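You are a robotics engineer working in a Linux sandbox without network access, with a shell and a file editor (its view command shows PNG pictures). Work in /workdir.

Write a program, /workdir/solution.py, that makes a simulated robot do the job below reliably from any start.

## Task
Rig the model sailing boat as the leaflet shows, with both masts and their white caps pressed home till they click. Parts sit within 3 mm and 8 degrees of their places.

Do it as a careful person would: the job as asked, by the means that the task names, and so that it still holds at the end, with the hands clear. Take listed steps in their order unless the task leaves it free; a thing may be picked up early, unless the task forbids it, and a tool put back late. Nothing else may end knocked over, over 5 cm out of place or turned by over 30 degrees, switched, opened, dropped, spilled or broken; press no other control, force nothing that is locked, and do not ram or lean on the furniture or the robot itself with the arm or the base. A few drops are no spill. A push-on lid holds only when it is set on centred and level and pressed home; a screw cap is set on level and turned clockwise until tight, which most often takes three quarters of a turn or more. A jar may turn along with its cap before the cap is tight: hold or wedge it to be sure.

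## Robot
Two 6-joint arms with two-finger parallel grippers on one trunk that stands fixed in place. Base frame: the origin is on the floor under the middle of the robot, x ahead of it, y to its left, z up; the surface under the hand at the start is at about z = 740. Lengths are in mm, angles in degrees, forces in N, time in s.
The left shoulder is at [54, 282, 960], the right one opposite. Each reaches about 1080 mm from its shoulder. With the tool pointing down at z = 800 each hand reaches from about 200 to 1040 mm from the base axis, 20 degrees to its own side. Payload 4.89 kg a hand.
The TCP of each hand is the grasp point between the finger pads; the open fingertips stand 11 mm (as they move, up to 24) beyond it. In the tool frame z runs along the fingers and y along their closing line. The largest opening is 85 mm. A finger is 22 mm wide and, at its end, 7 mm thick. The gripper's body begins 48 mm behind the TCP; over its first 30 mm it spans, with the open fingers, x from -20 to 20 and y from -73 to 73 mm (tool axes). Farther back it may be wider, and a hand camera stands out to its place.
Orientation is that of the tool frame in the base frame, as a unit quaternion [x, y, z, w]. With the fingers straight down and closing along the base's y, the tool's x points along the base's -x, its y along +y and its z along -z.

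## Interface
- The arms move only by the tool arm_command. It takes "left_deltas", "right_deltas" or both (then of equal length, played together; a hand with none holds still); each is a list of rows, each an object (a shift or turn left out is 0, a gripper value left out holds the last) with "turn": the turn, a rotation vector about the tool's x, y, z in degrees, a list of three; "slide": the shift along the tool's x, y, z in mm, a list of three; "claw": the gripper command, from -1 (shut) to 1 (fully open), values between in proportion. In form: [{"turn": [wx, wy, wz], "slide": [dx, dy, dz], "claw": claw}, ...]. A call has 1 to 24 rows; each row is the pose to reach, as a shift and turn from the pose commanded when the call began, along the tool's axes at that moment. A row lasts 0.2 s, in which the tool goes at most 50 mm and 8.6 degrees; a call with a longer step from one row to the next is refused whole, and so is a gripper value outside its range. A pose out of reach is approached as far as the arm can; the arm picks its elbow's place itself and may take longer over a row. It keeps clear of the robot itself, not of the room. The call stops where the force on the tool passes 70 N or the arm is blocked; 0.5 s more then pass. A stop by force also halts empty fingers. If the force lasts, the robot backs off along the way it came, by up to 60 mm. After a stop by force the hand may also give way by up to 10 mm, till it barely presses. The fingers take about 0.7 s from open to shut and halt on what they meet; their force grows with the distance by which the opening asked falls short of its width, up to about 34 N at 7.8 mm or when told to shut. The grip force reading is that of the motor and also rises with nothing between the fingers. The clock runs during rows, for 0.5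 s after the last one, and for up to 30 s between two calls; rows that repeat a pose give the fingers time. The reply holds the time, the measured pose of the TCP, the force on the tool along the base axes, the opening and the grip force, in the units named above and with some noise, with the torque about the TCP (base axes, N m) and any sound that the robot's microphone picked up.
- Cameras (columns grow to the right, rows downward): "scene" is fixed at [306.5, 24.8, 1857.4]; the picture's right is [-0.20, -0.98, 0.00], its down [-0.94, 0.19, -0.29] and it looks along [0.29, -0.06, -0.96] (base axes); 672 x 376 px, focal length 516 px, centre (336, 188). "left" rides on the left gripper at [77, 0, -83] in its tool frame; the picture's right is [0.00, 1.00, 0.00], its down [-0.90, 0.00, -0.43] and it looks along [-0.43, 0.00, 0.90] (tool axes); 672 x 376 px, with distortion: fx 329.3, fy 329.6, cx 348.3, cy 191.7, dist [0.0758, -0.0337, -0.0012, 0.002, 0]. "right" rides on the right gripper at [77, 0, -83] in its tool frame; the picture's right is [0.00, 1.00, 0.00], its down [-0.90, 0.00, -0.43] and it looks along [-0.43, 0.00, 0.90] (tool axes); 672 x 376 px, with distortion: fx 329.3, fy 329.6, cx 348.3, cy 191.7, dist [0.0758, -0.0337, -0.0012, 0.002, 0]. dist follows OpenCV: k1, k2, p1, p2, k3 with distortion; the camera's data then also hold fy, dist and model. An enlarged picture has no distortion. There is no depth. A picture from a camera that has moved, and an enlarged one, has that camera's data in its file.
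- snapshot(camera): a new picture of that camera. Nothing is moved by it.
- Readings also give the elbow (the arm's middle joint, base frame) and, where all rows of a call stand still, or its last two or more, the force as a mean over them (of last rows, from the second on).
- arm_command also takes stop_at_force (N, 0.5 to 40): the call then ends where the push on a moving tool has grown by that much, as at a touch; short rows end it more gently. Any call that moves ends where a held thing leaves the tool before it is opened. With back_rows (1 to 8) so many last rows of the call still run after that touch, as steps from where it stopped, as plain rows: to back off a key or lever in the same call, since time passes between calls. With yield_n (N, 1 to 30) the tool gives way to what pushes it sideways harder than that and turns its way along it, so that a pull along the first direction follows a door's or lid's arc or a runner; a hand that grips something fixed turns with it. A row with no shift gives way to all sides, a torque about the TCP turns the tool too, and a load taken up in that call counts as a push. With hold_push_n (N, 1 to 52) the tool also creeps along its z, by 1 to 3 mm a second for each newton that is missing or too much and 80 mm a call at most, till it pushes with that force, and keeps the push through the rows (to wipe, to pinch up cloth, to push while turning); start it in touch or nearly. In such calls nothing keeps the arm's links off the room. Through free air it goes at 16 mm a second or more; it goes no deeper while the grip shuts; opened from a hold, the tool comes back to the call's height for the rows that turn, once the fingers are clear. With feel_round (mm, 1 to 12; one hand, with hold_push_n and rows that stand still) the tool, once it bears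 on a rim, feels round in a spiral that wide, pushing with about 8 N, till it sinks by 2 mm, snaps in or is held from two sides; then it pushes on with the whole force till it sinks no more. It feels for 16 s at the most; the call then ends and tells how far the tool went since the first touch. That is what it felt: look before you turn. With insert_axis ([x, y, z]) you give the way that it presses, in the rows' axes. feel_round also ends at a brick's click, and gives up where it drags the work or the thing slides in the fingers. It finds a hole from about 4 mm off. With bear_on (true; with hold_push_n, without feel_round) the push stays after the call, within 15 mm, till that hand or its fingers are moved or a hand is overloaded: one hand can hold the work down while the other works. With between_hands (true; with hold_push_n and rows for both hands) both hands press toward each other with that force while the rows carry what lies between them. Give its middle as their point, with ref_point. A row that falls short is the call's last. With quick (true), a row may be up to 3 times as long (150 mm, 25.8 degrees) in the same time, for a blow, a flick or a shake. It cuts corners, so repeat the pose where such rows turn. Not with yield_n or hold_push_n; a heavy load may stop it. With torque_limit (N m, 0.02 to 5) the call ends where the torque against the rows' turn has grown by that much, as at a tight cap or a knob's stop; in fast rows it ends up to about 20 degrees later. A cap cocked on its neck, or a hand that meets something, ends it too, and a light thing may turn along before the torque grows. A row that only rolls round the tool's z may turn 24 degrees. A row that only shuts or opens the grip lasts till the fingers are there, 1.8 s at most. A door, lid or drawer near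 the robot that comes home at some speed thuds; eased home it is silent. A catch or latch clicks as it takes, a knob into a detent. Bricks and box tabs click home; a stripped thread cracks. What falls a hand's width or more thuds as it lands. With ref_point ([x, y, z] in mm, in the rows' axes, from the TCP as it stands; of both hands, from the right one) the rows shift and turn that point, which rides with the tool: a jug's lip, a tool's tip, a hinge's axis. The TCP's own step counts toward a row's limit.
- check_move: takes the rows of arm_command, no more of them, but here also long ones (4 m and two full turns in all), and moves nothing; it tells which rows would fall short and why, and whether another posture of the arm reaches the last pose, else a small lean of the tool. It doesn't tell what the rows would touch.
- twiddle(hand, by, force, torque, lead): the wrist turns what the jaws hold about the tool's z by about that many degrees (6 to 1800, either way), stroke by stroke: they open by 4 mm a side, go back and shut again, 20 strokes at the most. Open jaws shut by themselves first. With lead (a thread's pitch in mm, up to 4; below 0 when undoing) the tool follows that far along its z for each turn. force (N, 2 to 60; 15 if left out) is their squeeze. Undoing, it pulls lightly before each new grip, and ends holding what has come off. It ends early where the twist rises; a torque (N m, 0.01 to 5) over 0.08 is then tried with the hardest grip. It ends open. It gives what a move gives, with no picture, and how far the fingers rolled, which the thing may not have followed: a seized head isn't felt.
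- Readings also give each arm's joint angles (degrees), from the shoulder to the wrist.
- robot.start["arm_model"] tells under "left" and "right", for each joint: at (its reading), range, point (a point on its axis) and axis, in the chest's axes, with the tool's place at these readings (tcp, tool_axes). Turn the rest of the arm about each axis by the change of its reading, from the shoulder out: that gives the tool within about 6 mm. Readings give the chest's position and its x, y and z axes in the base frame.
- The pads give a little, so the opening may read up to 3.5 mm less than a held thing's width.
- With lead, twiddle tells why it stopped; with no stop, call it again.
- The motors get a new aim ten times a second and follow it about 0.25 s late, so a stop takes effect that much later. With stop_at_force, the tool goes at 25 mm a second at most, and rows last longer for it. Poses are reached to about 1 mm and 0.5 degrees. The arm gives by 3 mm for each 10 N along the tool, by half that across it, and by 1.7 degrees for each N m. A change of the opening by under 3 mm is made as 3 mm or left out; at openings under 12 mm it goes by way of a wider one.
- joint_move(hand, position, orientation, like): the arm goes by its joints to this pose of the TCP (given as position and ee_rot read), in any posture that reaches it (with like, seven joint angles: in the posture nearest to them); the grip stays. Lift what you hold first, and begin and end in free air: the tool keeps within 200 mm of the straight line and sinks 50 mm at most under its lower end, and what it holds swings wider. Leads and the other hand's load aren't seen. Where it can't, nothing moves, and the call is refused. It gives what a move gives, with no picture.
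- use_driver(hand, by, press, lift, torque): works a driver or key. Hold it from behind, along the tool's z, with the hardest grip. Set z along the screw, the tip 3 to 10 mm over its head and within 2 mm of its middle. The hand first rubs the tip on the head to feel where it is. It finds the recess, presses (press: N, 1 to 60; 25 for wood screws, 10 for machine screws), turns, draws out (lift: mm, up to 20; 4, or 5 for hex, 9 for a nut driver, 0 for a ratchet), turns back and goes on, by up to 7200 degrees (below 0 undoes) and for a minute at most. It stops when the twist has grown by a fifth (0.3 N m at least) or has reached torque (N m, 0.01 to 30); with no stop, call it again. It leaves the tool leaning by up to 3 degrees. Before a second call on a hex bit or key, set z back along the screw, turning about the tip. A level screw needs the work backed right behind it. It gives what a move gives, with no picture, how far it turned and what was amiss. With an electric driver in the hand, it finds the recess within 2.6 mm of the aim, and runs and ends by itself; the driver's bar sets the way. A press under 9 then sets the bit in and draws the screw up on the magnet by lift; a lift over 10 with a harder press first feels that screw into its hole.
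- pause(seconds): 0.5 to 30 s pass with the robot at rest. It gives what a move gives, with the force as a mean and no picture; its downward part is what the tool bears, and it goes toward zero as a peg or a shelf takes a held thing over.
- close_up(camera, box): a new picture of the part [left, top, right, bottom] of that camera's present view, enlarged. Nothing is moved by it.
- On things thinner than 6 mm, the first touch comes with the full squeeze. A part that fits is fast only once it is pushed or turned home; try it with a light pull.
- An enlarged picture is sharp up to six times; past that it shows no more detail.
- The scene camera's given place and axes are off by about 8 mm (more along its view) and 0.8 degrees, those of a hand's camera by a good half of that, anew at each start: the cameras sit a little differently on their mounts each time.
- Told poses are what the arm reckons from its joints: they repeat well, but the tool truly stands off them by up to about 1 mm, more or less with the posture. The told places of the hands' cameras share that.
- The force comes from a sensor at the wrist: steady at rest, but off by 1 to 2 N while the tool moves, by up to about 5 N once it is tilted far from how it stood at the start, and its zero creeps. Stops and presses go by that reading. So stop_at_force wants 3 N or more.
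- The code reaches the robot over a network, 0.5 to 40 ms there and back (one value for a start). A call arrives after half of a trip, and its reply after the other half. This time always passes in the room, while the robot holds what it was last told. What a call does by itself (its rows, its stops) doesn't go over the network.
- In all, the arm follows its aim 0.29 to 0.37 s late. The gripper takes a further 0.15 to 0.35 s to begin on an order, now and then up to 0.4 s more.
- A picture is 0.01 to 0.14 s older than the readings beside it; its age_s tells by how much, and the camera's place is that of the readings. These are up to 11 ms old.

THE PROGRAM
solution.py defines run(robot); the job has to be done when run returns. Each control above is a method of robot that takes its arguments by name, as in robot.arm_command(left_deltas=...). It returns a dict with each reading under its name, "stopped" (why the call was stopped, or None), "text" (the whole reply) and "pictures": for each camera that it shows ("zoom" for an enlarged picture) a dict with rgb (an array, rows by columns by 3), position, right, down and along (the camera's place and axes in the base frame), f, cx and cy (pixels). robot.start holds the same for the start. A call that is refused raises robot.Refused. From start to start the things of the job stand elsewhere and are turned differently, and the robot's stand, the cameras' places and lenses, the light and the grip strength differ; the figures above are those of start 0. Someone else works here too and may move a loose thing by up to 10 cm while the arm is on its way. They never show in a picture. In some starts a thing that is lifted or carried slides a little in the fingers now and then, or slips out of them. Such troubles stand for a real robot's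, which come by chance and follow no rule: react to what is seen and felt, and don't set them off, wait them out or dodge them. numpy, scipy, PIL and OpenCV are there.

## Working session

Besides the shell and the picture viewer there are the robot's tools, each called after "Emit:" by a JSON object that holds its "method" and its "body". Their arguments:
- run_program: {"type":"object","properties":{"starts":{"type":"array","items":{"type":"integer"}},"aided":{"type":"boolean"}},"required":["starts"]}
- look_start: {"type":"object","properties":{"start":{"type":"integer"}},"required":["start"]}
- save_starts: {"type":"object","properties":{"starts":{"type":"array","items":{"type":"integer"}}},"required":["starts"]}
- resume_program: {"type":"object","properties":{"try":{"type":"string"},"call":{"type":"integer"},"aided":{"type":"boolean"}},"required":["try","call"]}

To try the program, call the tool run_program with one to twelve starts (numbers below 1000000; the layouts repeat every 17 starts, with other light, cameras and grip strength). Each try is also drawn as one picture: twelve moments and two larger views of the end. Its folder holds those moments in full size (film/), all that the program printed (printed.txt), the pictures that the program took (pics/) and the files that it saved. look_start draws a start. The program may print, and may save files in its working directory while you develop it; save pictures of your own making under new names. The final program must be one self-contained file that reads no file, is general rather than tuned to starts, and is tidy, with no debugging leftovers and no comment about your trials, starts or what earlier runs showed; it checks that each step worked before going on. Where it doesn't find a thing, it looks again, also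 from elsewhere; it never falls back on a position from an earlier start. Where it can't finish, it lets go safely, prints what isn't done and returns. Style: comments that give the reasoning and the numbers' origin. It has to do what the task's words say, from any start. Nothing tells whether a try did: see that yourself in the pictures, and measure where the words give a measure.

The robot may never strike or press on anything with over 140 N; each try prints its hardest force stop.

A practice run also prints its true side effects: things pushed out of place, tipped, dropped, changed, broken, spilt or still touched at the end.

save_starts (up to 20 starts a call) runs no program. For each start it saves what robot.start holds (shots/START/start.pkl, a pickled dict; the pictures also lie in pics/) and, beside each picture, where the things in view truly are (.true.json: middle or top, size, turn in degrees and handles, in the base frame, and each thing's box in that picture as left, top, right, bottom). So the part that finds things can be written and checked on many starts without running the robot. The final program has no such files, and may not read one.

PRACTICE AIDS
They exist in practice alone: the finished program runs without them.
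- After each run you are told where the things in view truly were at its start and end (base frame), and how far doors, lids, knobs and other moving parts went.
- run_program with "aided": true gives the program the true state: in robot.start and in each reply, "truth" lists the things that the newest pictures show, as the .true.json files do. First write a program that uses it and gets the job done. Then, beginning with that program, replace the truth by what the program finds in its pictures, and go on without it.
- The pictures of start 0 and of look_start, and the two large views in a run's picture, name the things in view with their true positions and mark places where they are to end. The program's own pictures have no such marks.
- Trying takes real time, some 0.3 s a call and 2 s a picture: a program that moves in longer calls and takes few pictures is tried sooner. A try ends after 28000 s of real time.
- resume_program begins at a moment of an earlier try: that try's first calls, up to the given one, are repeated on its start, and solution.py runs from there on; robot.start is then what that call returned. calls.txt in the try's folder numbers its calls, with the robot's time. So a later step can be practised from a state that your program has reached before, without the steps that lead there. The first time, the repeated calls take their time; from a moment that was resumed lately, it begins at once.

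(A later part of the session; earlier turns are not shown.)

```bash
cd /workdir; cat src/d_arm.py src/e_scene.py
```

```text
# ---------------------------------------------------------------------------- arms

# Link lengths, as robot.start["arm_model"] gives them.
UPPER_ARM, FOREARM, WRIST_ASIDE, WRIST_AHEAD, WRIST_TO_TCP = 425.0, 392.2, 133.3, 99.7, 242.0
REACH = 808.0               # shoulder to wrist; at 817 the elbow is straight
LINK = 62.0                 # radius that covers the links and their joint housings
ROLL_LIMIT = 170.0          # the last joint stops at 175


def lean_and_yaw(R):
    """Tool axes as a lean of the fingers off the vertical (rotation vector) and a yaw."""
    lean = swing(-Z, R[:3, 2])
    x = turn(-lean) @ -R[:3, 0]
    return lean, np.degrees(np.arctan2(x[1], x[0]))


def tool_axes(lean, yaw):
    return turn(lean) @ turn(np.multiply.outer(yaw, Z)) @ DOWN


def wrap(degrees):
    return (degrees + 180) % 360 - 180


class Arm:
    """One arm: its readings, its inverse kinematics and its basic moves."""

    def __init__(self, robot, side):
        self.robot, self.side = robot, side
        self.sign = 1 if side == "left" else -1
        self.base = np.add(robot.start["chest position"], robot.start["arm_model"][side]["point"][0])
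        self.camera_error = np.eye(4)   # true camera in the told camera's axes, found by calibration
        self.read(robot.start)
        self.unloaded = self.force
        self.mount = inverse(self.tool) @ told_camera(robot.start["pictures"][side])
        self.home = pose((380, self.sign * 560, 1150), tool_axes(0 * Z, self.sign * 20))

    def read(self, reply):
        self.tool = pose(reply[self.side + "_position"], Rotation.from_quat(reply[self.side + "_ee_rot"]).as_matrix())
        self.force = np.array(reply[self.side + "_contact_force"], float)
        self.opening = max(0.0, reply[self.side + "_opening"])
        return reply

    @property
    def pose(self):
        return self.tool

    def skin(self, tool, opening, bare=False):
        """Surface points of the gripper (bare: without its fingers) and, roughly, of the links from the elbow on."""
        axes = np.vstack([steps(a, b, 25) for a, b in itertools.pairwise(self.posture(tool)[2])])
        hand = gripper_model(round(opening)).skin
        hand = hand[hand[:, 2] < -120] if bare else hand
        return np.vstack([apply(tool, hand), (axes[:, None] + 50 * COMPASS[::3]).reshape(-1, 3)])

    def posture(self, tools):
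        """Elbow-up solution for tool poses: shoulder-to-wrist stretch, wrist roll, and the joints' places."""
        z = tools[..., :3, 2]
        hub = tools[..., :3, 3] - WRIST_TO_TCP * z - self.base
        radius = np.maximum(norm(hub[..., :2]), WRIST_ASIDE + 1)
        pan = np.arctan2(hub[..., 1], hub[..., 0]) + self.sign * np.arcsin(WRIST_ASIDE / radius)
        across = np.stack([-np.sin(pan), np.cos(pan), 0 * pan], -1)
        ahead = unit(np.cross(z, across))
        bend = hub - WRIST_AHEAD * ahead
        wrist = bend + self.sign * WRIST_ASIDE * across
        stretch = norm(wrist)
        along = np.minimum((stretch ** 2 + UPPER_ARM ** 2 - FOREARM ** 2) / (2 * stretch), UPPER_ARM)[..., None]
        elbow = along * unit(wrist) + np.sqrt(UPPER_ARM ** 2 - along ** 2) * np.cross(unit(wrist), across)
        roll = np.degrees(np.arctan2(np.sum(tools[..., :3, 1] * ahead, -1), -np.sum(tools[..., :3, 0] * ahead, -1)))
        # The wrist locks up when the fingers point along the elbow's axis, and the gripper meets the
        # forearm when they point back at it; both count as out of reach.
        awkward = (abs(np.sum(z * across, -1)) > 0.93) | (np.sum(z * unit(wrist - elbow), -1) < -0.55) | (stretch < 230)
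        return np.where(awkward, 1e3, stretch), roll, self.base + np.stack([elbow, wrist, bend, hub], -2)

    def reaches(self, tools, spare=0.0):
        stretch, roll, _ = self.posture(tools)
        return (stretch < REACH - spare) & (abs(roll) < ROLL_LIMIT - spare / 3)

    def send(self, tools, claw=None, **options):
        """One call through the given tool poses, which are taken relative to where the tool is."""
        relative = inverse(self.tool) @ np.asarray(tools)
        rows = [{"slide": T[:3, 3].tolist(), "turn": turn_of(T[:3, :3]).tolist()} for T in relative]
        if claw is not None:
            rows[0]["claw"] = float(claw)
        return self.read(self.robot.arm_command(**{self.side + "_deltas": rows}, **options))

    def between(self, a, b, step, turn_step=7.5):
        """Tool poses from a (left out) to b: straight, and rolling the way the wrist can."""
        (lean0, yaw0), (lean1, yaw1) = lean_and_yaw(a), lean_and_yaw(b)
        if angle(a[:3, 0], b[:3, 0]) + angle(a[:3, 2], b[:3, 2]) < 20:
            spin = wrap(yaw1 - yaw0)
        else:
            roll = self.posture(a)[1] - self.posture(b)[1]      # the joint counts against the yaw
            spin = roll + wrap(yaw1 - yaw0 - roll)
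        n = int(np.ceil(max(norm(b[:3, 3] - a[:3, 3]) / step, (abs(spin) + norm(lean1 - lean0)) / turn_step, 1)))
        t = np.arange(1, n + 1) / n
        return pose(a[:3, 3] + np.outer(t, b[:3, 3] - a[:3, 3]),
                    tool_axes(lean0 + np.outer(t, lean1 - lean0), yaw0 + t * spin))

    def move(self, *goals, step=45.0, opening=None):
        """Go through free air by straight legs; a row is repeated at each corner so it isn't cut."""
        rows, at = [], self.tool
        for goal in goals:
            rows += list(self.between(at, goal, step)) + [goal]
            at = goal
        while rows:
            # A call's rows are turns from its first pose, so they must stay short of a half turn.
            count = min(len(rows), 22)
            reply = self.send(rows[:count], None if opening is None else claw_for(opening))
            rows = rows[count:]
            if reply["stopped"]:
                raise Trouble(f"the {self.side} arm was stopped on its way")
        if norm(self.tool[:3, 3] - goals[-1][:3, 3]) > 6:
            raise Trouble(f"the {self.side} arm fell short of its goal")
        self.unloaded = self.force      # the sensor's zero depends on how the tool is turned

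    def glide(self, *goals, step=1.3, **options):
        """A short, slow move by straight legs, in one call."""
        legs = list(itertools.pairwise((self.tool,) + goals))
        step = max(step, sum(norm(b[:3, 3] - a[:3, 3]) for a, b in legs) / (23 - len(legs)))
        spin = max(2.5, sum(norm(turn_of(a[:3, :3].T @ b[:3, :3])) for a, b in legs) / 8)
        return self.send([T for a, b in legs for T in self.between(a, b, step, spin)][:23] + [goals[-1]], **options)

    def set_fingers(self, opening):
        """Open or shut where the hand is; 0 squeezes with full force."""
        return self.send([self.tool] * 2, claw_for(opening))


def claw_for(opening):
    return np.clip(opening / 42.6 - 1, -1, 1)


def told_camera(picture):
    u, _, vt = np.linalg.svd(np.column_stack([picture[k] for k in ("right", "down", "along")]))
    return pose(picture["position"], u @ vt)


# ---------------------------------------------------------------------------- the things on the table

class Thing:
    """A model and its pose, which is kept relative to whatever carries it."""

    def __init__(self, name, model):
        self.name, self.model = name, model
        self.offset = self.carrier = None

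    @property
    def pose(self):
        return self.offset if self.carrier is None else self.carrier.pose @ self.offset

    @property
    def middle(self):
        return apply(self.pose, self.model.middle[None])[0]

    def put(self, T, carrier=None):
        self.carrier, self.offset = carrier, T if carrier is None else inverse(carrier.pose) @ T


Grip = collections.namedtuple("Grip", "tool point width cost")


def grips_at(points, closings, width, bites, cost=0.0, asides=(0,)):
    """Every way, 15 degrees apart, to pinch at the points.

    bite is how far the fingertips go past the point, aside how far it lies off the pads' middle line.
    """
    for point, closing, bite, aside, around in itertools.product(points, closings, bites, asides, range(0, 360, 15)):
        z = turn(around * closing) @ axes_along(closing)[:, 0]
        R = np.column_stack([np.cross(closing, z), closing, z])
        yield Grip(pose(point + R @ (aside, 0, bite - fingertip(width)), R), np.array(point, float), width,
                   cost + 0.3 * (max(bites) - bite))


def round_about(axis, step):
    return turn(np.arange(0, 360, step)[:, None] * axis)


class Part(Thing):
    """A part of the kit.

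    It belongs at goal in the frame of its base and is let go at landing from there.  It first meets
    its seat entry above that, at its points mating.  twins are its symmetries and rests its places
    in the fixtures.  A part with a crown can be pushed home by that point; one that clicks has to be.
    """

    def __init__(self, name, model, base, goal, entry, mating, grips, twins=(np.eye(3),), rests=(),
                 landing=np.eye(4), crown=None, clicks=False):
        super().__init__(name, model)
        self.base, self.goal, self.entry, self.mating = base, goal, entry, np.array(mating, float)
        self.grips, self.twins, self.rests = list(grips), pose(R=twins), rests
        self.landings = landing @ (self.twins if len(twins) <= 4 else self.twins[::5])
        self.crown, self.clicks = crown, clicks
        self.catch = 3.0 if clicks else 0.0     # how far short of home a push fit stops it
        self.grip = self.gripped = None         # the grip it is held by, and its pose in the hand just after
        self.moves = 0                          # how often it was put down on the table
        self.clicked = self.done = False
        self.failures = collections.Counter()   # by the point gripped

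    @property
    def held(self):
        return isinstance(self.carrier, Arm)

    def seat(self):
        return self.base.pose @ self.goal

    def bases(self):
        """What the part is to rest on, from the hull up."""
        return (self.base.bases() if isinstance(self.base, Part) else []) + [self.base]

    def nearest_seat(self):
        """Of the poses in which it would look seated, the one that is turned least from its own."""
        seats = self.seat() @ self.twins
        return seats[norm(turn_of(seats[:, :3, :3] @ self.pose[:3, :3].T)).argmin()]

    def sits(self):
        """Is it in its place?  The task allows 3 mm and 8 degrees; the rest is left for errors of measuring."""
        seat = self.nearest_seat()
        return (not self.held and norm(self.middle - apply(seat, [self.model.middle])[0]) < 2.4 + self.model.middle[2] / 30
                and norm(turn_of(seat[:3, :3] @ self.pose[:3, :3].T)) < 6.5)

    def started(self):
        """Is it far enough into its seat to be pushed home?"""
        seat = self.nearest_seat()
        off = (apply(self.pose, self.mating) - apply(seat, self.mating)).mean(0)
        return self.crown is not None and norm(off[:2]) < 3 and off[2] < 9.5 and angle(self.pose[:3, 2], Z) < 15


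def kit_for(hull):
    """The parts in the leaflet's order."""
    half_turns, spins = turn([0 * Z, 180 * Z]), round_about(Z, 6)
    radial, corners = round_about(Z, 15)[:, :, 0], (-7, 7)

    # The slot is so close under the hull's side that the hand must lean outward by 6 degrees and hold
    # the board by its end, where the finger passes between two pins.  The board drops the last 4 mm.
    grips = [*grips_at(patch((-49, 49), [0], [14]), (Y, -Y), 6, (2.5,)),
             *grips_at(patch((0, -42, 42), [0], [0]), (Z, -Z), 32, (2,), 3)]
    landing = pose((0, 0.4, 4 - 16), turn(6 * X)) @ pose(16 * Z)
    parts = [Part("name board", board_model(), hull, spot(0, SLOT_Y, STAND + 16), 7, patch((-55, 55), [0], [-16]), grips,
                  half_turns, [spot(*BOARD_REST, PLATE_TOP + 16, -90)], landing, 16 * Z)]

    # What is round and lies on its side is stood up by a slanting hand, with the pads' corners.
    keg = keg_model()
    grips = [*grips_at([7 * Z, -7 * Z], radial, 22, (4, 8)), *grips_at([0 * Z], radial, 22, (5,), 4, corners + (0,))]
    for x, name in zip(RING_X, ("aft keg", "forward keg")):
        parts.append(Part(name, keg, hull, spot(x, 0, SOLE + 18), 71 - SOLE, [0 * Z], grips, np.vstack([spins, spins @ turn(180 * X)])))

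    thwarts = {}
    for colour, rest in zip(STATION, (64, 120, 176)):
        spread = PIN_SPREAD[colour]
        grips = [grip for y in (0, 10, -10, 20, -20) for grip in grips_at([y * Y], (X, -X), 26, (2.5, 5), abs(y) / 8)]
        grips += grips_at([0 * Z], (Y, -Y), 2 * spread + 16, (2.5, 5), 3) if spread < 31 else []
        grips += grips_at([spread * Y, -spread * Y], (Z, -Z), 6.8, (6,), 8)
        thwarts[colour] = Part(colour + " thwart", thwart_model(colour), hull, spot(STATION[colour], 0, GUNWALE + 3.5), 12,
                               [spread * Y, -spread * Y], grips, np.vstack([half_turns, half_turns @ turn(180 * X)]),
                               [spot(0, rest, RAIL_TOP + 3.4, 90)])
    parts += thwarts.values()

    pole = pole_model()
    grips = [grip for y in (25, 40, 55, 70, 110) for closing in round_about(Y, 15)[:, :, 0]
             for grip in grips_at([y * Y], [closing], 10.7, (4,), abs(y - 50) / 8 + 40 * abs(closing[0] * closing[2]))]
    for i, x in enumerate(POLE_X):
        parts.append(Part(f"pole {i + 1}", pole, hull, spot(x, -half_beam(x), GUNWALE + 5.5), 16, [0 * Y, 2 * half_beam(x) * Y],
                          grips, turn([0 * Y, 180 * Y]), [spot(-118, 265 + 32 * k, RAIL_TOP + 5.5, -90) for k in range(6)]))

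    foot = [-PEG * Z]
    grips = [*grips_at([24 * Z], (Y, -Y), 15.7, (6, 10)), *grips_at([9 * Z], (Y, -Y), 15.7, (5,), 4),
             *grips_at([(-50, 0, 10.7)], round_about(turn(-13 * Y) @ X, 30) @ Y, 8, (3,), 12),
             *grips_at([-16 * Z], (X, -X), PEG_WIDTH, (3,), 8)]
    parts.append(Part("steering oar", oar_model(), thwarts["orange"], spot(0, 0, 3.5), PEG, foot, grips,
                      rests=[spot(*OAR_SOCKET, SOCKET_TOP, -90)]))

    # Only the masthead and the collar are free of the sail.
    masts = []
    for name, colour, thwart, socket in zip(("mainsail", "foresail"), MAST_TOP, ("green", "yellow"), MAST_SOCKETS):
        top = MAST_TOP[colour]
        grips = [*grips_at([(top - 13) * Z], radial, 12, (4, 10)), *grips_at([5.5 * Z], radial, 15, (4.5,)),
                 *grips_at([(top - 10) * Z], radial, 12, (3.3,), 30, corners), *grips_at([5.5 * Z], radial, 15, (4,), 30, corners)]
        masts.append(Part(name, mast_model(colour), thwarts[thwart], spot(0, 0, 3.5, SAIL_TURN), PEG, foot, grips,
                          rests=[spot(*socket, SOCKET_TOP, SAIL_TURN - 90) @ pose(R=turn(2 * Y))], crown=(top + 10) * Z, clicks=True))

    cap = cap_model()
    grips = [*grips_at([8 * Z], radial, 18, (3, 5.5)), *grips_at([8 * Z], radial, 18, (4.5,), 4, corners)]
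    return parts + masts + [Part(mast.name + "'s cap", cap, mast, spot(0, 0, top), 10, [0 * Z], grips, spins, crown=19 * Z, clicks=True)
                            for mast, top in zip(masts, MAST_TOP.values())]


class Scene:
    """What is known of the table, and whether an arm can pass there."""

    def __init__(self, robot):
        self.robot = robot
        self.arms = [Arm(robot, "left"), Arm(robot, "right")]
        self.hull, self.fixtures = Thing("hull", hull_model()), Thing("fixtures", fixtures_model())
        self.easel, self.neighbour = Thing("easel", easel_model()), Thing("next table", neighbour_model())
        self.parts = kit_for(self.hull)

    def known(self, *but):
        things = [self.hull, self.fixtures, self.easel, self.neighbour] + self.parts
        return [thing for thing in things if thing.offset is not None and thing not in but]

    def solids(self, *but):
        return sum((thing.model.solids.at(thing.pose) for thing in self.known(*but)), Solids())

    def skin(self, *but):
        return np.vstack([NOWHERE] + [apply(thing.pose, thing.model.skin) for thing in self.known(*but)])

    def load(self, arm):
        return next((part for part in self.parts if part.carrier is arm), None)

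    def on_table(self, points, margin=0.0):
        low, high = np.transpose([TABLE_X, TABLE_Y])
        q = apply(inverse(self.fixtures.pose), points)[:, :2]
        return ((q > low + margin) & (q < high - margin)).all(1)

    def obstacles(self, arm, *but):
        """Surface points of all that an arm must not touch, the other arm too."""
        other = self.arms[1 - self.arms.index(arm)]
        return np.vstack([self.skin(self.load(arm), *but), other.skin(other.tool, other.opening)])

    def clearance(self, arm, tools, opening, points, load=None, enough=-1e3):
        """Least gap from the arm, and from a held part, to the table and the points; 30 at the most."""
        solids = gripper_model(round(opening)).solids + (load.model.solids.at(load.offset) if load else Solids())
        corners = solids.corners().reshape(-1, 3)
        low, high, least = corners.min(0) - 30, corners.max(0) + 30, 30.0
        sparse = points[points[:, 2] > TABLE + 30][::7]
        for tool, joints in zip(tools, arm.posture(tools)[2]):
            q = (points - tool[:3, 3]) @ tool[:3, :3]
            q = q[((q > low) & (q < high)).all(1)]
            least = min(least, apply(tool, corners)[:, 2].min() - TABLE, solids.gap(q, 30), joints[:, 2].min() - LINK - TABLE)
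            for a, b in itertools.pairwise(joints):
                along = np.clip((sparse - a) @ (b - a) / np.sum((b - a) ** 2), 0, 1)
                least = min(least, norm(sparse - a - along[:, None] * (b - a)).min() - LINK)
            if least < enough:
                break
        return least

    def route(self, arm, goal, opening):
        """Corners of a clear way to the goal: straight, else over the top, else round by the side."""
        start, load, points = arm.tool, self.load(arm), self.obstacles(arm)
        margin = min(22, self.clearance(arm, np.array([start, goal]), opening, points, load) - 1.5)

        def corner(T, height, inward):
            by = inward * unit((arm.base - T[:3, 3]) * (1, 1, 0))
            return shifted(T, by + max(0, height - T[2, 3]) * Z)

        def routes():
            yield [goal]
            for rise, inward in sorted(itertools.product(range(0, 330, 45), (0, 70, 150)), key=sum):
                height = min(start[2, 3], goal[2, 3]) + rise
                yield [corner(start, height, inward), corner(goal, height, inward), goal]
            for _ in range(150):
                a, b = (shifted(T, RANDOM.uniform((-120, -120, 0), (120, 120, 200))) for T in (start, goal))
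                between = pose(RANDOM.uniform((400, -350, 950), (800, 350, 1200)), arm.between(a, b, 1e3, 40)[0, :3, :3])
                yield [a, between, b, goal] if RANDOM.random() < 0.5 else [a, b, goal]

        for corners in routes():
            tools = np.vstack([arm.between(a, b, 18) for a, b in itertools.pairwise([start] + corners)])
            if arm.reaches(tools, -6).all() and self.clearance(arm, tools, opening, points, load, margin) >= margin:
                return corners
        raise Trouble(f"no clear way for the {arm.side} arm")

    def travel(self, arm, goal, opening=None):
        """Move through free air, setting the fingers on the way unless they hold something."""
        loaded = self.load(arm) is not None
        corners = self.route(arm, goal, arm.opening if opening is None else max(opening, arm.opening))
        arm.move(*corners, step=30 if loaded else 45, opening=None if loaded else opening)

    def give_way(self, to):
        """Park the other arm."""
        arm = self.arms[1 - self.arms.index(to)]
        if norm(arm.tool[:3, 3] - arm.home[:3, 3]) > 20 and not self.load(arm):
            self.travel(arm, arm.home)
```

```bash
cd /workdir; cat src/f_looking.py src/g_planning.py
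```

```text
# ---------------------------------------------------------------------------- looking

SURE = 0.6          # share of its edges that a true fit meets; false ones stay near 0.4 to 0.5
SMALL = 25.0        # from afar, a thing of less radius can't be told upright from upside down


def sighting(target, ways, yaws, distance, dip=19.0):
    """Tool poses whose camera looks at the target from the given directions.

    The line of sight runs dip degrees off the tool's axis, which is well above the fingers in the picture.
    """
    R = turn(swing(-Z, -ways)) @ turn(np.multiply.outer(yaws, Z)) @ DOWN @ turn(dip * Y)
    return pose(target + distance * ways - R @ CAMERA[:3, 3], R)


def jittered(model, T, shift, twist, count=800):
    spread = RANDOM.normal(size=(count, 6)) * np.repeat([shift, twist], 3) * RANDOM.random((count, 1))
    return T @ pose(model.middle + spread[:, :3], turn(spread[:, 3:])) @ pose(-model.middle)


def settled(model, fit, views, solids):
    """Most things rest level: take a nearly level fit as level unless the pictures speak against it."""
    ups = np.vstack([model.ups, -model.ups]) @ fit.pose[:3, :3].T
    up = ups[ups[:, 2].argmax()]
    if angle(up, Z) > 9:
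        return fit
    middle = apply(fit.pose, [model.middle])[0]
    level = refine(model, pose(middle, turn(swing(up, Z))) @ shifted(fit.pose, -middle), views, solids, (2, 2, 2, 0.1, 0.1, 4))
    return level if level.support > fit.support - 0.03 else fit


class Lookout(Scene):
    """Finds the things with the hand cameras."""

    def shoot(self, arm, points, margin=14.0):
        """An enlarged picture of the points, with a margin in millimetres round them."""
        whole = self.robot.start["pictures"][arm.side]
        size = np.array(np.shape(whole["rgb"])[1::-1], float)
        q = apply(inverse(arm.tool @ arm.mount @ arm.camera_error), points)
        depth = np.maximum(q[:, 2:], 30)
        uv, pad = q[:, :2] / depth * whole["f"] + (whole["cx"], whole["cy"]), margin / depth * whole["f"]
        low, high = np.clip((uv - pad).min(0), 0, size), np.clip((uv + pad).max(0), 0, size)
        extent = size * np.clip(max((high - low) / size), 0.2, 1)
        corner = np.clip((low + high - extent) / 2, 0, size - extent)
        return self.zoom(arm, np.concatenate([corner, corner + extent]))

    def zoom(self, arm, box):
        reply = self.robot.close_up(camera=arm.side, box=[int(round(v)) for v in box])
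        return View(reply["pictures"]["zoom"], arm)

    def viewpoints(self, arm, target, distance):
        slant, bearing, yaw = patch((5, 20, 35, 50), range(0, 360, 30), range(0, 360, 30)).T
        ways = (turn(bearing[:, None] * Z) @ turn(slant[:, None] * Y))[:, :, 2]
        tools = sighting(target, ways, yaw, distance)
        ok = arm.reaches(tools, 8) & (tools[:, 2, 2] < -0.55)
        return tools[ok], ways[ok]

    def look(self, points, but=(), unlike=(), arms=None, like=None, margin=14.0):
        """Picture the points from a viewpoint that sees them well and differs from the directions unlike."""
        target = points.mean(0)
        distance = 170 + 1.2 * (norm(points - target).max() + margin)
        options = []
        for arm in arms or [arm for arm in self.arms if not self.load(arm)]:
            for further in (0, 70, 150):
                tools, ways = self.viewpoints(arm, target, distance + further)
                near = arm.tool if like is None else like
                cost = (further / 6 + angle(ways, Z) / 3 + angle(tools[:, :3, 2], -Z) / 4 + norm(tools[:, :3, 3] - near[:3, 3]) / 40
                        + abs(arm.posture(tools)[1] - arm.posture(near)[1]) / 12)
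                for way in unlike:
                    cost += 2 * np.maximum(32 - angle(ways, way), 0)
                options += [(c, arm, tool) for c, tool in zip(cost, tools)]
        solids, skin, best = self.solids(*but), self.skin(), (np.inf,)
        for cost, arm, tool in sorted(options, key=lambda option: option[0])[:400]:
            if cost > best[0]:
                break
            cost += 80 * solids.hide(points, (tool @ CAMERA)[:3, 3]).mean()
            if cost < best[0] and self.clearance(arm, tool[None], 85, skin) > 25:
                best = cost, arm, tool
        if len(best) == 1:
            raise Trouble("no viewpoint")
        self.give_way(best[1])
        self.travel(*best[1:], 60)
        return self.shoot(best[1], points, margin)

    def survey(self):
        """Picture the whole table from 470 mm above it, in overlapping strips and from alternate sides."""
        views = []
        for arm in self.arms:
            if self.load(arm):
                continue
            self.give_way(arm)
            for x, y in ((600, 550), (780, 420), (600, 290), (760, 160), (600, 30)):
                eye, aim = np.array([x, arm.sign * y, TABLE + 470]), np.array([x / 2 + 360, arm.sign * y, TABLE])
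                self.travel(arm, sighting(aim, unit(eye - aim), -arm.sign * 90.0, norm(eye - aim), 15), 85)
                views += [self.zoom(arm, box) for box in ((0, 30, 356, 229), (316, 30, 672, 229))]
        return views

    def candidates(self, thing, views, hints=(), anywhere=False):
        """Possible poses of a thing, best first: near the hinted poses, or anywhere in the views."""
        model, riders = thing.model, [part for part in self.parts if part.carrier is thing]
        solids = self.solids(thing, *riders)
        masks = masks_for(views, self.skin(*[t for t in self.known() if t is not self.fixtures]),
                          self.skin(self.fixtures, thing, *riders))
        poses = list(hints)
        for hint in hints:
            poses += list(search(model, jittered(model, hint, 8, 8), masks, 3.5, 16))
        if anywhere:
            seeds = guesses(model, masks, 20000)
            middles, lowest = apply(seeds, model.middle[None])[:, 0], apply(seeds, model.marks)[..., 2].min(1)
            gaps = cKDTree(self.skin(thing, *riders)).query(middles, distance_upper_bound=model.radius + 5)[0]
            # Leave out guesses that are off the table, inside something or up in the air.
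            seeds = seeds[self.on_table(middles) & (gaps > 0.7 * np.ptp(model.skin, axis=0).min() / 2)
                          & ((lowest < TABLE + 3) | np.isfinite(gaps))]
            poses += list(search(model, seeds, masks, 3 + model.radius / 20, 60)) if len(seeds) else []
        fits = [settled(model, refine(model, T, views, solids), views, solids) for T in poses]
        fits = [fit for fit in fits if self.plausible(thing, fit.pose, self.solids(thing, self.neighbour, *riders))]
        if not fits:
            return []
        poses = np.array([fit.pose for fit in fits])
        merits = np.array([fit.support for fit in fits]) + 0.3 * rate(model, poses, masks, 1.2)
        for hint in hints:                                      # things mostly stay where they were
            merits += 0.15 * (norm(apply(poses, model.middle[None]) - apply(hint, model.middle[None]))[:, 0] < 4)
        return [fits[i] for i in distinct(model, poses, merits, 6, 6)]

    def plausible(self, thing, T, solids):
        """A thing can't be inside another or in the table, and doesn't hang in the air."""
        skin = apply(T, np.vstack([thing.model.skin[::3], thing.model.solids.frames[:, :3, 3]]))
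        gap, height = solids.gap(skin, 10), skin[:, 2].min() - TABLE
        if getattr(thing, "held", False):
            return -2 < gripper_model(round(thing.grip.width)).solids.at(thing.carrier.tool).gap(skin, 5) < 2.5
        return gap > -3 and height > -4 and min(gap, height) < 6 and self.on_table(skin.mean(0)[None])[0]

    def confirm(self, thing, T, arms=None, like=None):
        """Look closely from two sides at where a part should be; note its pose if it is there or near by."""
        for _ in range(3):
            views, marks = [], apply(T, thing.model.marks)
            for _ in range(2):
                views.append(self.look(marks, [thing], [unit(view.eye - marks.mean(0)) for view in views], arms, like))
            fits = self.candidates(thing, views, [T])
            if not fits or fits[0].support < SURE or thing.model.radius < SMALL:
                fits = self.candidates(thing, views, [T], anywhere=True)
            if not fits or fits[0].support < SURE - 0.1:
                return False
            # A fit counts only where the pictures were aimed at it, and so show all of it.
            aimed = norm(apply(fits[0].pose, thing.model.marks).mean(0) - marks.mean(0)) < 12
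            T = fits[0].pose
            if aimed and fits[0].support > SURE:
                thing.put(T)
                return True
            if aimed:
                break
        return False

    def find(self, part, views=None):
        """Look for a part where it was, then round that place, then all over the table."""
        last, part.offset, part.carrier = part.pose, None, None
        if last is not None and self.confirm(part, last):
            return
        for attempt in range(3):
            if attempt or views is None:
                views = self.survey() if attempt or last is None else self.look_round(last[:3, 3])
            rests = [self.fixtures.pose @ rest for rest in part.rests]
            for fit in self.candidates(part, views, rests, anywhere=True)[:4]:
                if self.confirm(part, fit.pose):
                    return
        raise Trouble(f"the {part.name} was not found")

    def look_round(self, place):
        """Three wide views of the table within 150 mm of a place."""
        points, views = np.append(place[:2], TABLE + 20) + patch((-90, 90), (-90, 90), [0]), []
        for _ in range(3):
            views.append(self.look(points, self.parts, [unit(view.eye - points.mean(0)) for view in views], margin=60))
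        return views

    def find_standing(self, thing, views, within_x, within_y):
        """The hull or the fixtures, which stand level on the table, turned any way."""
        x, y, yaw = patch(steps(*within_x, 25), steps(*within_y, 25), range(0, 360, 10)).T
        seeds = pose(np.column_stack([x, y, TABLE + 0 * x]), turn(yaw[:, None] * Z))
        masks = masks_for(views, loose=self.skin(thing, self.fixtures, *self.parts))
        fits = [refine(thing.model, T, views, trust=(8, 8, 2, 0.3, 0.3, 3))
                for T in search(thing.model, seeds, masks, 14, 30, (1, 1, 0, 0, 0, 1))]
        merits = rate(thing.model, np.array([fit.pose for fit in fits]), masks, 2.5)
        return fits[merits.argmax()]

    def calibrate_camera(self, arm):
        """Five views of the hull, turned as far from each other as the arm allows."""
        target = apply(self.hull.pose, [GUNWALE * Z])[0]
        tools = self.viewpoints(arm, target, 330)[0]
        tools = tools[(tools[:, 2, 3] > TABLE + 270) & (tools[:, 2, 2] < -0.75)]    # above the masts and the easel
        chosen = [tools[tools[:, 2, 2].argmin()]]
        while len(chosen) < 5:
            apart = np.min([norm(turn_of(tools[:, :3, :3] @ T[:3, :3].T)) for T in chosen], 0)
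            chosen.append(tools[apart.argmax()])
        self.give_way(arm)
        views = []
        for tool in sorted(chosen, key=lambda T: arm.posture(T)[1]):
            self.travel(arm, tool, 85)
            views.append(self.zoom(arm, (150, 30, 550, 254)))
        self.hull.put(calibrate(arm, self.hull.model, self.hull.pose, views))

    def take_stock(self):
        """Find everything, and calibrate both cameras on the way."""
        for arm in self.arms:
            arm.move(shifted(arm.tool, (TABLE + 390 - arm.tool[2, 3]) * Z), arm.home, opening=85)
        views = self.survey()
        self.hull.put(self.find_standing(self.hull, views, (400, 1000), (-350, 350)).pose)
        for arm in self.arms[::-1]:
            self.calibrate_camera(arm)
        self.fixtures.put(self.find_standing(self.fixtures, views, (400, 1000), (-200, 200)).pose)
        for part in self.spot_parts(views):
            self.find(part, views)

    def spot_parts(self, views):
        """Note what the survey shows of the easel and the parts; returns those that need a closer look."""
        self.neighbour.put(self.fixtures.pose)
        seeds = self.fixtures.pose @ pose(patch([0], steps(-80, 80, 3), [0]))
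        self.easel.put(seeds[rate(self.easel.model, seeds, masks_for(views), 3).argmax()])
        doubtful = []
        # Big things first: what they explain can no longer pass for a keg or a cap.
        for part in sorted(self.parts, key=lambda part: -part.model.radius):
            rests = [self.fixtures.pose @ rest for rest in part.rests]
            rests = [T for T in rests if self.plausible(part, T, self.solids())][:1]
            fits = self.candidates(part, views, rests)
            if not fits or fits[0].support < SURE + 0.1:
                fits = self.candidates(part, views, rests, anywhere=True)
            if fits and fits[0].support > SURE - 0.1:
                part.put(fits[0].pose)
            if not fits or fits[0].support < SURE + 0.1 or part.model.radius < SMALL:
                doubtful.append(part)
        return doubtful


# ---------------------------------------------------------------------------- planning
# Costs are in one made-up unit, in which leaning the hand by 14 degrees costs 1.

SLACK, LOOSE = 5.0, 3.5     # room at each pad when closing in on a part, and when letting it go
BACK = 60.0                 # how far off the hand waits before it closes in
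RISE = 25.0                 # how far over its entry a part arrives and leaves
REGRASP = 40.0              # cost of putting a part down, or handing it over, to grip it anew

Hold = collections.namedtuple("Hold", "arm grip landing")
# With a stage, the first hold only takes the part there: onto the table or, with a second hold, to the other hand.
Plan = collections.namedtuple("Plan", "cost first stage second")


def backed(tools, distance):
    return tools @ pose(-np.multiply.outer(distance, Z))


def raised(T, height):
    return shifted(T, np.multiply.outer(height, Z))


def strain(arm, tools, rise, lean=14.0):
    """What a tool pose costs in lean and reach; infinite if it or the ways to it are out of reach."""
    stretch, roll, joints = arm.posture(tools)
    cost = (angle(tools[..., :3, 2], -Z) / lean) ** 2 + np.maximum(stretch - 740, 0) / 8 + np.maximum(abs(roll) - 120, 0) / 10
    ok = (arm.reaches(tools, 3) & arm.reaches(backed(tools, BACK)) & arm.reaches(raised(tools, rise))
          & (joints[..., 2].min(-1) > TABLE + LINK + 5))
    return np.where(ok, cost, np.inf)


def cramp(gap):
    """What a tight clearance costs; the models are good to a millimetre, and close moves stop at a touch."""
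    return np.inf if gap < -0.8 else max(4 - gap, 0) ** 2 + 60 * max(0.6 - gap, 0)


def ranked(costs, extra, tries=20000):
    """Finite costs with their indices, least first, once extra(*index), which is slow to get, is added."""
    waiting = []
    for flat in np.argsort(costs, axis=None)[:tries]:
        index = np.unravel_index(flat, costs.shape)
        while waiting and waiting[0][0] <= costs[index] + 1:
            yield heapq.heappop(waiting)
        if np.isinf(costs[index]):
            break
        total = costs[index] + extra(*index)
        if np.isfinite(total):
            heapq.heappush(waiting, (total, index))
    yield from sorted(waiting)


def fits_hand(part, grip):
    """Can the open fingers slide onto the part, and does it touch only the pads once they are shut?"""
    skin = apply(inverse(grip.tool), part.model.skin)
    way_in = (skin + np.array([0, 12, 30])[:, None, None] * Z).reshape(-1, 3)
    return (gripper_model(round(grip.width)).solids[2:].gap(skin, 3) > 1
            and gripper_model(round(grip.width + 2 * SLACK)).solids.gap(way_in, 3) > 1)


@functools.cache
def extremes(opening):
    """Corners of the pads, the cable plug and the camera: where the gripper first meets a table."""
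    return gripper_model(opening).solids[[0, 1, -3, -2]].corners().reshape(-1, 3)


def hands_apart(giver, taker):
    """Least gap between two hands on one part, also while either of them comes or goes."""
    solids = gripper_model(round(giver.width + 2 * SLACK)).solids
    skin = gripper_model(round(taker.width + 2 * SLACK)).skin[::2]
    return min(solids.gap(apply(inverse(backed(giver.tool, a)) @ backed(taker.tool, b), skin), 40)
               for a, b in ((0, 0), (0, 40), (40, 0)))


def room(scene, arm, tool, opening, points, rise):
    """What the clearance costs at a tool pose and on the ways to it, along the fingers and from above."""
    tools = np.vstack([backed(tool, (0, 12, 35, BACK)), raised(tool, (rise / 3, rise))])
    return cramp(scene.clearance(arm, tools, opening, points[norm(points - tool[:3, 3]) < 650], enough=-0.8))


class Planner:
    """Chooses the arm and the grip for one part, and a change of grip where one will not do.

    Options are indexed by arm (a, b), grip (g, h), landing (t) and stage (s).
    """

    def __init__(self, scene, part):
        self.scene, self.part, self.arms = scene, part, scene.arms
        self.points, self.solids, self.rise = scene.skin(part), scene.solids(part), part.entry + RISE
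        self.grips = part.grips + ([part.grip._replace(tool=inverse(part.offset))] if part.held else [])
        self.tools, self.landings = np.array([grip.tool for grip in self.grips]), part.seat() @ part.landings
        for name in ("grip_cost", "pick_cost", "place_cost"):
            setattr(self, name, functools.cache(getattr(self, name)))
        # The risks that go with a grip count half at the pick and half at the seat.
        risks = np.array([grip.cost + 12 * part.failures[tuple(grip.point)] for grip in self.grips]) / 2
        self.outlines = np.array([extremes(round(grip.width)) for grip in self.grips])
        self.picks = np.array([strain(arm, part.pose @ self.tools, self.rise) + risks for arm in self.arms])
        self.picks[:, apply(part.pose @ self.tools, self.outlines)[..., 2].min(1) < TABLE - 1] = np.inf
        self.places = np.array([strain(arm, self.landings @ self.tools[:, None], self.rise, 10 if part.clicks else 14) + risks[:, None]
                                for arm in self.arms])
        if part.held:
            self.picks[:] = np.inf
            self.picks[self.arms.index(part.carrier), -1] = 0

    def grip_cost(self, g):
        return 0.0 if g == len(self.part.grips) or fits_hand(self.part, self.grips[g]) else np.inf

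    def room(self, a, g, T, play=SLACK):
        return self.grip_cost(g) or room(self.scene, self.arms[a], T @ self.tools[g], self.grips[g].width + 2 * play, self.points, self.rise)

    def pick_cost(self, a, g):
        return 0.0 if self.part.held else self.room(a, g, self.part.pose)

    def place_cost(self, a, g, t):
        cost = self.room(a, g, self.landings[t], LOOSE)
        return cost + (np.isfinite(cost) and self.blindness(g, raised(self.landings[t], self.part.entry + 9)))

    def blindness(self, g, T):
        """What it costs that the hand's camera sees little of the part at T or of its seat, or sees them side on."""
        part, tool = self.part, T @ self.tools[g]
        eye, joint = (tool @ CAMERA)[:3, 3], apply(T, part.mating)
        solids = gripper_model(round(self.grips[g].width)).solids[:-2].at(tool) + part.model.solids.at(T) + self.solids
        cost = max(angle(eye - joint.mean(0), Z) - 50, 0) * 2
        for model, at in ((part.model, T), (part.base.model, part.base.pose)):
            points = outline(model.edges, at, eye)[0]
            points = points[norm(points[:, None] - joint).min(1) < 45]
            q = apply(inverse(tool @ CAMERA), points)
            seen = (abs(q[:, :2]) < q[:, 2:] * (0.95, 0.52)).all(1)
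            cost += 250 * max(0.2 - np.sum(~solids.hide(points[seen], eye)) / len(points), 0)
        return cost

    def hold(self, a, g, t=None):
        return Hold(self.arms[a], self.grips[g], None if t is None else self.part.landings[t])

    def assorted(self, costs, extra):
        """The best option, with its cost, for each arm, point of the part, slant to its axis and side for the camera."""
        kinds = np.column_stack([[grip.point for grip in self.grips], np.round(angle(self.tools[:, :3, 2], Z) / 15),
                                 self.tools[:, 2, 0] > 0.01])
        found = []
        for a, kind in itertools.product(range(2), np.unique(kinds, axis=0)):
            members = np.flatnonzero((kinds == kind).all(1))
            best = ranked(costs[a, members], lambda i, *t: extra(a, members[i], *t), 50)
            found += [(cost, (a, members[i], *t)) for cost, (i, *t) in itertools.islice(best, 1)]
        return sorted(found)

    def on_the_table(self, avoid=NOWHERE, count=1500):
        """Random poses in which the part rests steadily on a free stretch of the table."""
        model = self.part.model
        R = turn(RANDOM.uniform(0, 360, (count, 1)) * Z) @ turn(swing(RANDOM.choice(model.ups, count), Z))
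        R = R @ RANDOM.choice(self.part.twins[:, :3, :3], count)
        heights = R[:, 2] @ model.skin.T
        stages = pose(RANDOM.uniform((330, -520, TABLE), (850, 520, TABLE), (count, 3)) - heights.min(1)[:, None] * Z, R)
        skins = apply(stages, model.skin[::len(model.skin) // 40])
        free = cKDTree(np.vstack([self.points, avoid])[:, :2]).query(skins[..., :2])[0].min(1) > 40
        steady = np.ptp(heights, axis=1) < 2 * np.ptp(model.skin, axis=0).min()
        return stages[free & steady & self.scene.on_table(skins.reshape(-1, 3), 60).reshape(count, -1).all(1)]

    def in_the_air(self, count=1500):
        """Random poses in front of the robot, above the masts."""
        places = RANDOM.uniform((450, -150, TABLE + 330), (680, 150, TABLE + 430), (count, 3))
        return pose(places, Rotation.random(count, RANDOM).as_matrix()) @ pose(-self.part.model.middle)

    def strains(self, options, stages, lean=14.0):
        """Cost of each option at each stage, as far as it is quick to get."""
        costs = np.zeros((len(options), len(stages)))
        for row, (cost, (a, g, *_)) in zip(costs, options):
            tools = stages @ self.tools[g]
            above = apply(tools, self.outlines[g])[..., 2].min(1) > TABLE
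            row[:] = np.where(above, cost + strain(self.arms[a], tools, self.rise, lean), np.inf)
        return costs

    def direct(self):
        def extra(a, g, t):
            return self.pick_cost(a, g) + (np.isfinite(self.pick_cost(a, g)) and self.place_cost(a, g, t))

        for cost, index in ranked(self.picks[..., None] + self.places, extra, 6000):
            return Plan(cost, self.hold(*index), None, None)

    def by_the_table(self, gives, takes):
        stages = self.on_the_table()
        costs = self.strains(gives, stages) + self.strains(takes, stages).min(0) + REGRASP
        for cost, (i, s) in ranked(costs, lambda i, s: self.room(*gives[i][1], stages[s]), 3000):
            return Plan(cost, self.hold(*gives[i][1]), stages[s], None)

    def by_the_other_hand(self, gives, takes):
        stages = self.in_the_air()
        costs = self.strains(gives, stages, 28)[:, None] + self.strains(takes, stages, 28) + REGRASP
        for i, j in np.ndindex(costs.shape[:2]):
            (a, g), (b, h, _) = gives[i][1], takes[j][1]
            costs[i, j] += np.inf if a == b else cramp(hands_apart(self.grips[g], self.grips[h]) / 4 - 2)

        def extra(i, j, s):
            (a, g), (b, h, _) = gives[i][1], takes[j][1]
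            ends = [(self.arms[a], stages[s] @ self.tools[g]), (self.arms[b], stages[s] @ self.tools[h])]
            return sum(cramp(self.scene.clearance(arm, backed(tool, (0, BACK)), 40, np.vstack([self.points, other.skin(at, 40, bare=True)])) - 26)
                       for (arm, tool), (other, at) in (ends, ends[::-1]))

        for cost, (i, j, s) in ranked(costs, extra, 600):
            return Plan(cost, self.hold(*gives[i][1]), stages[s], self.hold(*takes[j][1]))

    def aside(self, avoid=NOWHERE):
        """Just put the part down somewhere free, where it is easier to get at."""
        gives, stages = self.assorted(self.picks, self.pick_cost), self.on_the_table(avoid)
        upturned = angle(stages[:, :3, 2], Z) / 10
        for cost, (i, s) in ranked(self.strains(gives, stages) + upturned, lambda i, s: self.room(*gives[i][1], stages[s]), 3000):
            return Plan(cost, self.hold(*gives[i][1]), stages[s], None)
        raise Trouble(f"no way was found to grip the {self.part.name}")

    def best(self):
        plans = [self.direct()]
        if not plans[0] or plans[0].cost > REGRASP + 10:
            good = np.where(self.places < self.places.min() + 14, self.places, np.inf)
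            gives = self.assorted(self.picks, self.pick_cost)
            takes = self.assorted(good, self.place_cost) or self.assorted(self.places, self.place_cost)
            if not takes:
                raise Trouble(f"the {self.part.name}'s place is out of reach or blocked")
            plans.append(self.by_the_table(gives, takes[:40]))
            if self.part.model.radius > SMALL:
                plans.append(self.by_the_other_hand(gives[:40], takes[:40]))
        plan = min(filter(None, plans), key=lambda plan: plan.cost, default=None)
        # Two changes of grip beat a very poor plan, unless the part has been moved about before.
        return plan if plan and (plan.cost < 2 * REGRASP + 20 or self.part.moves > 1) else self.aside()
```

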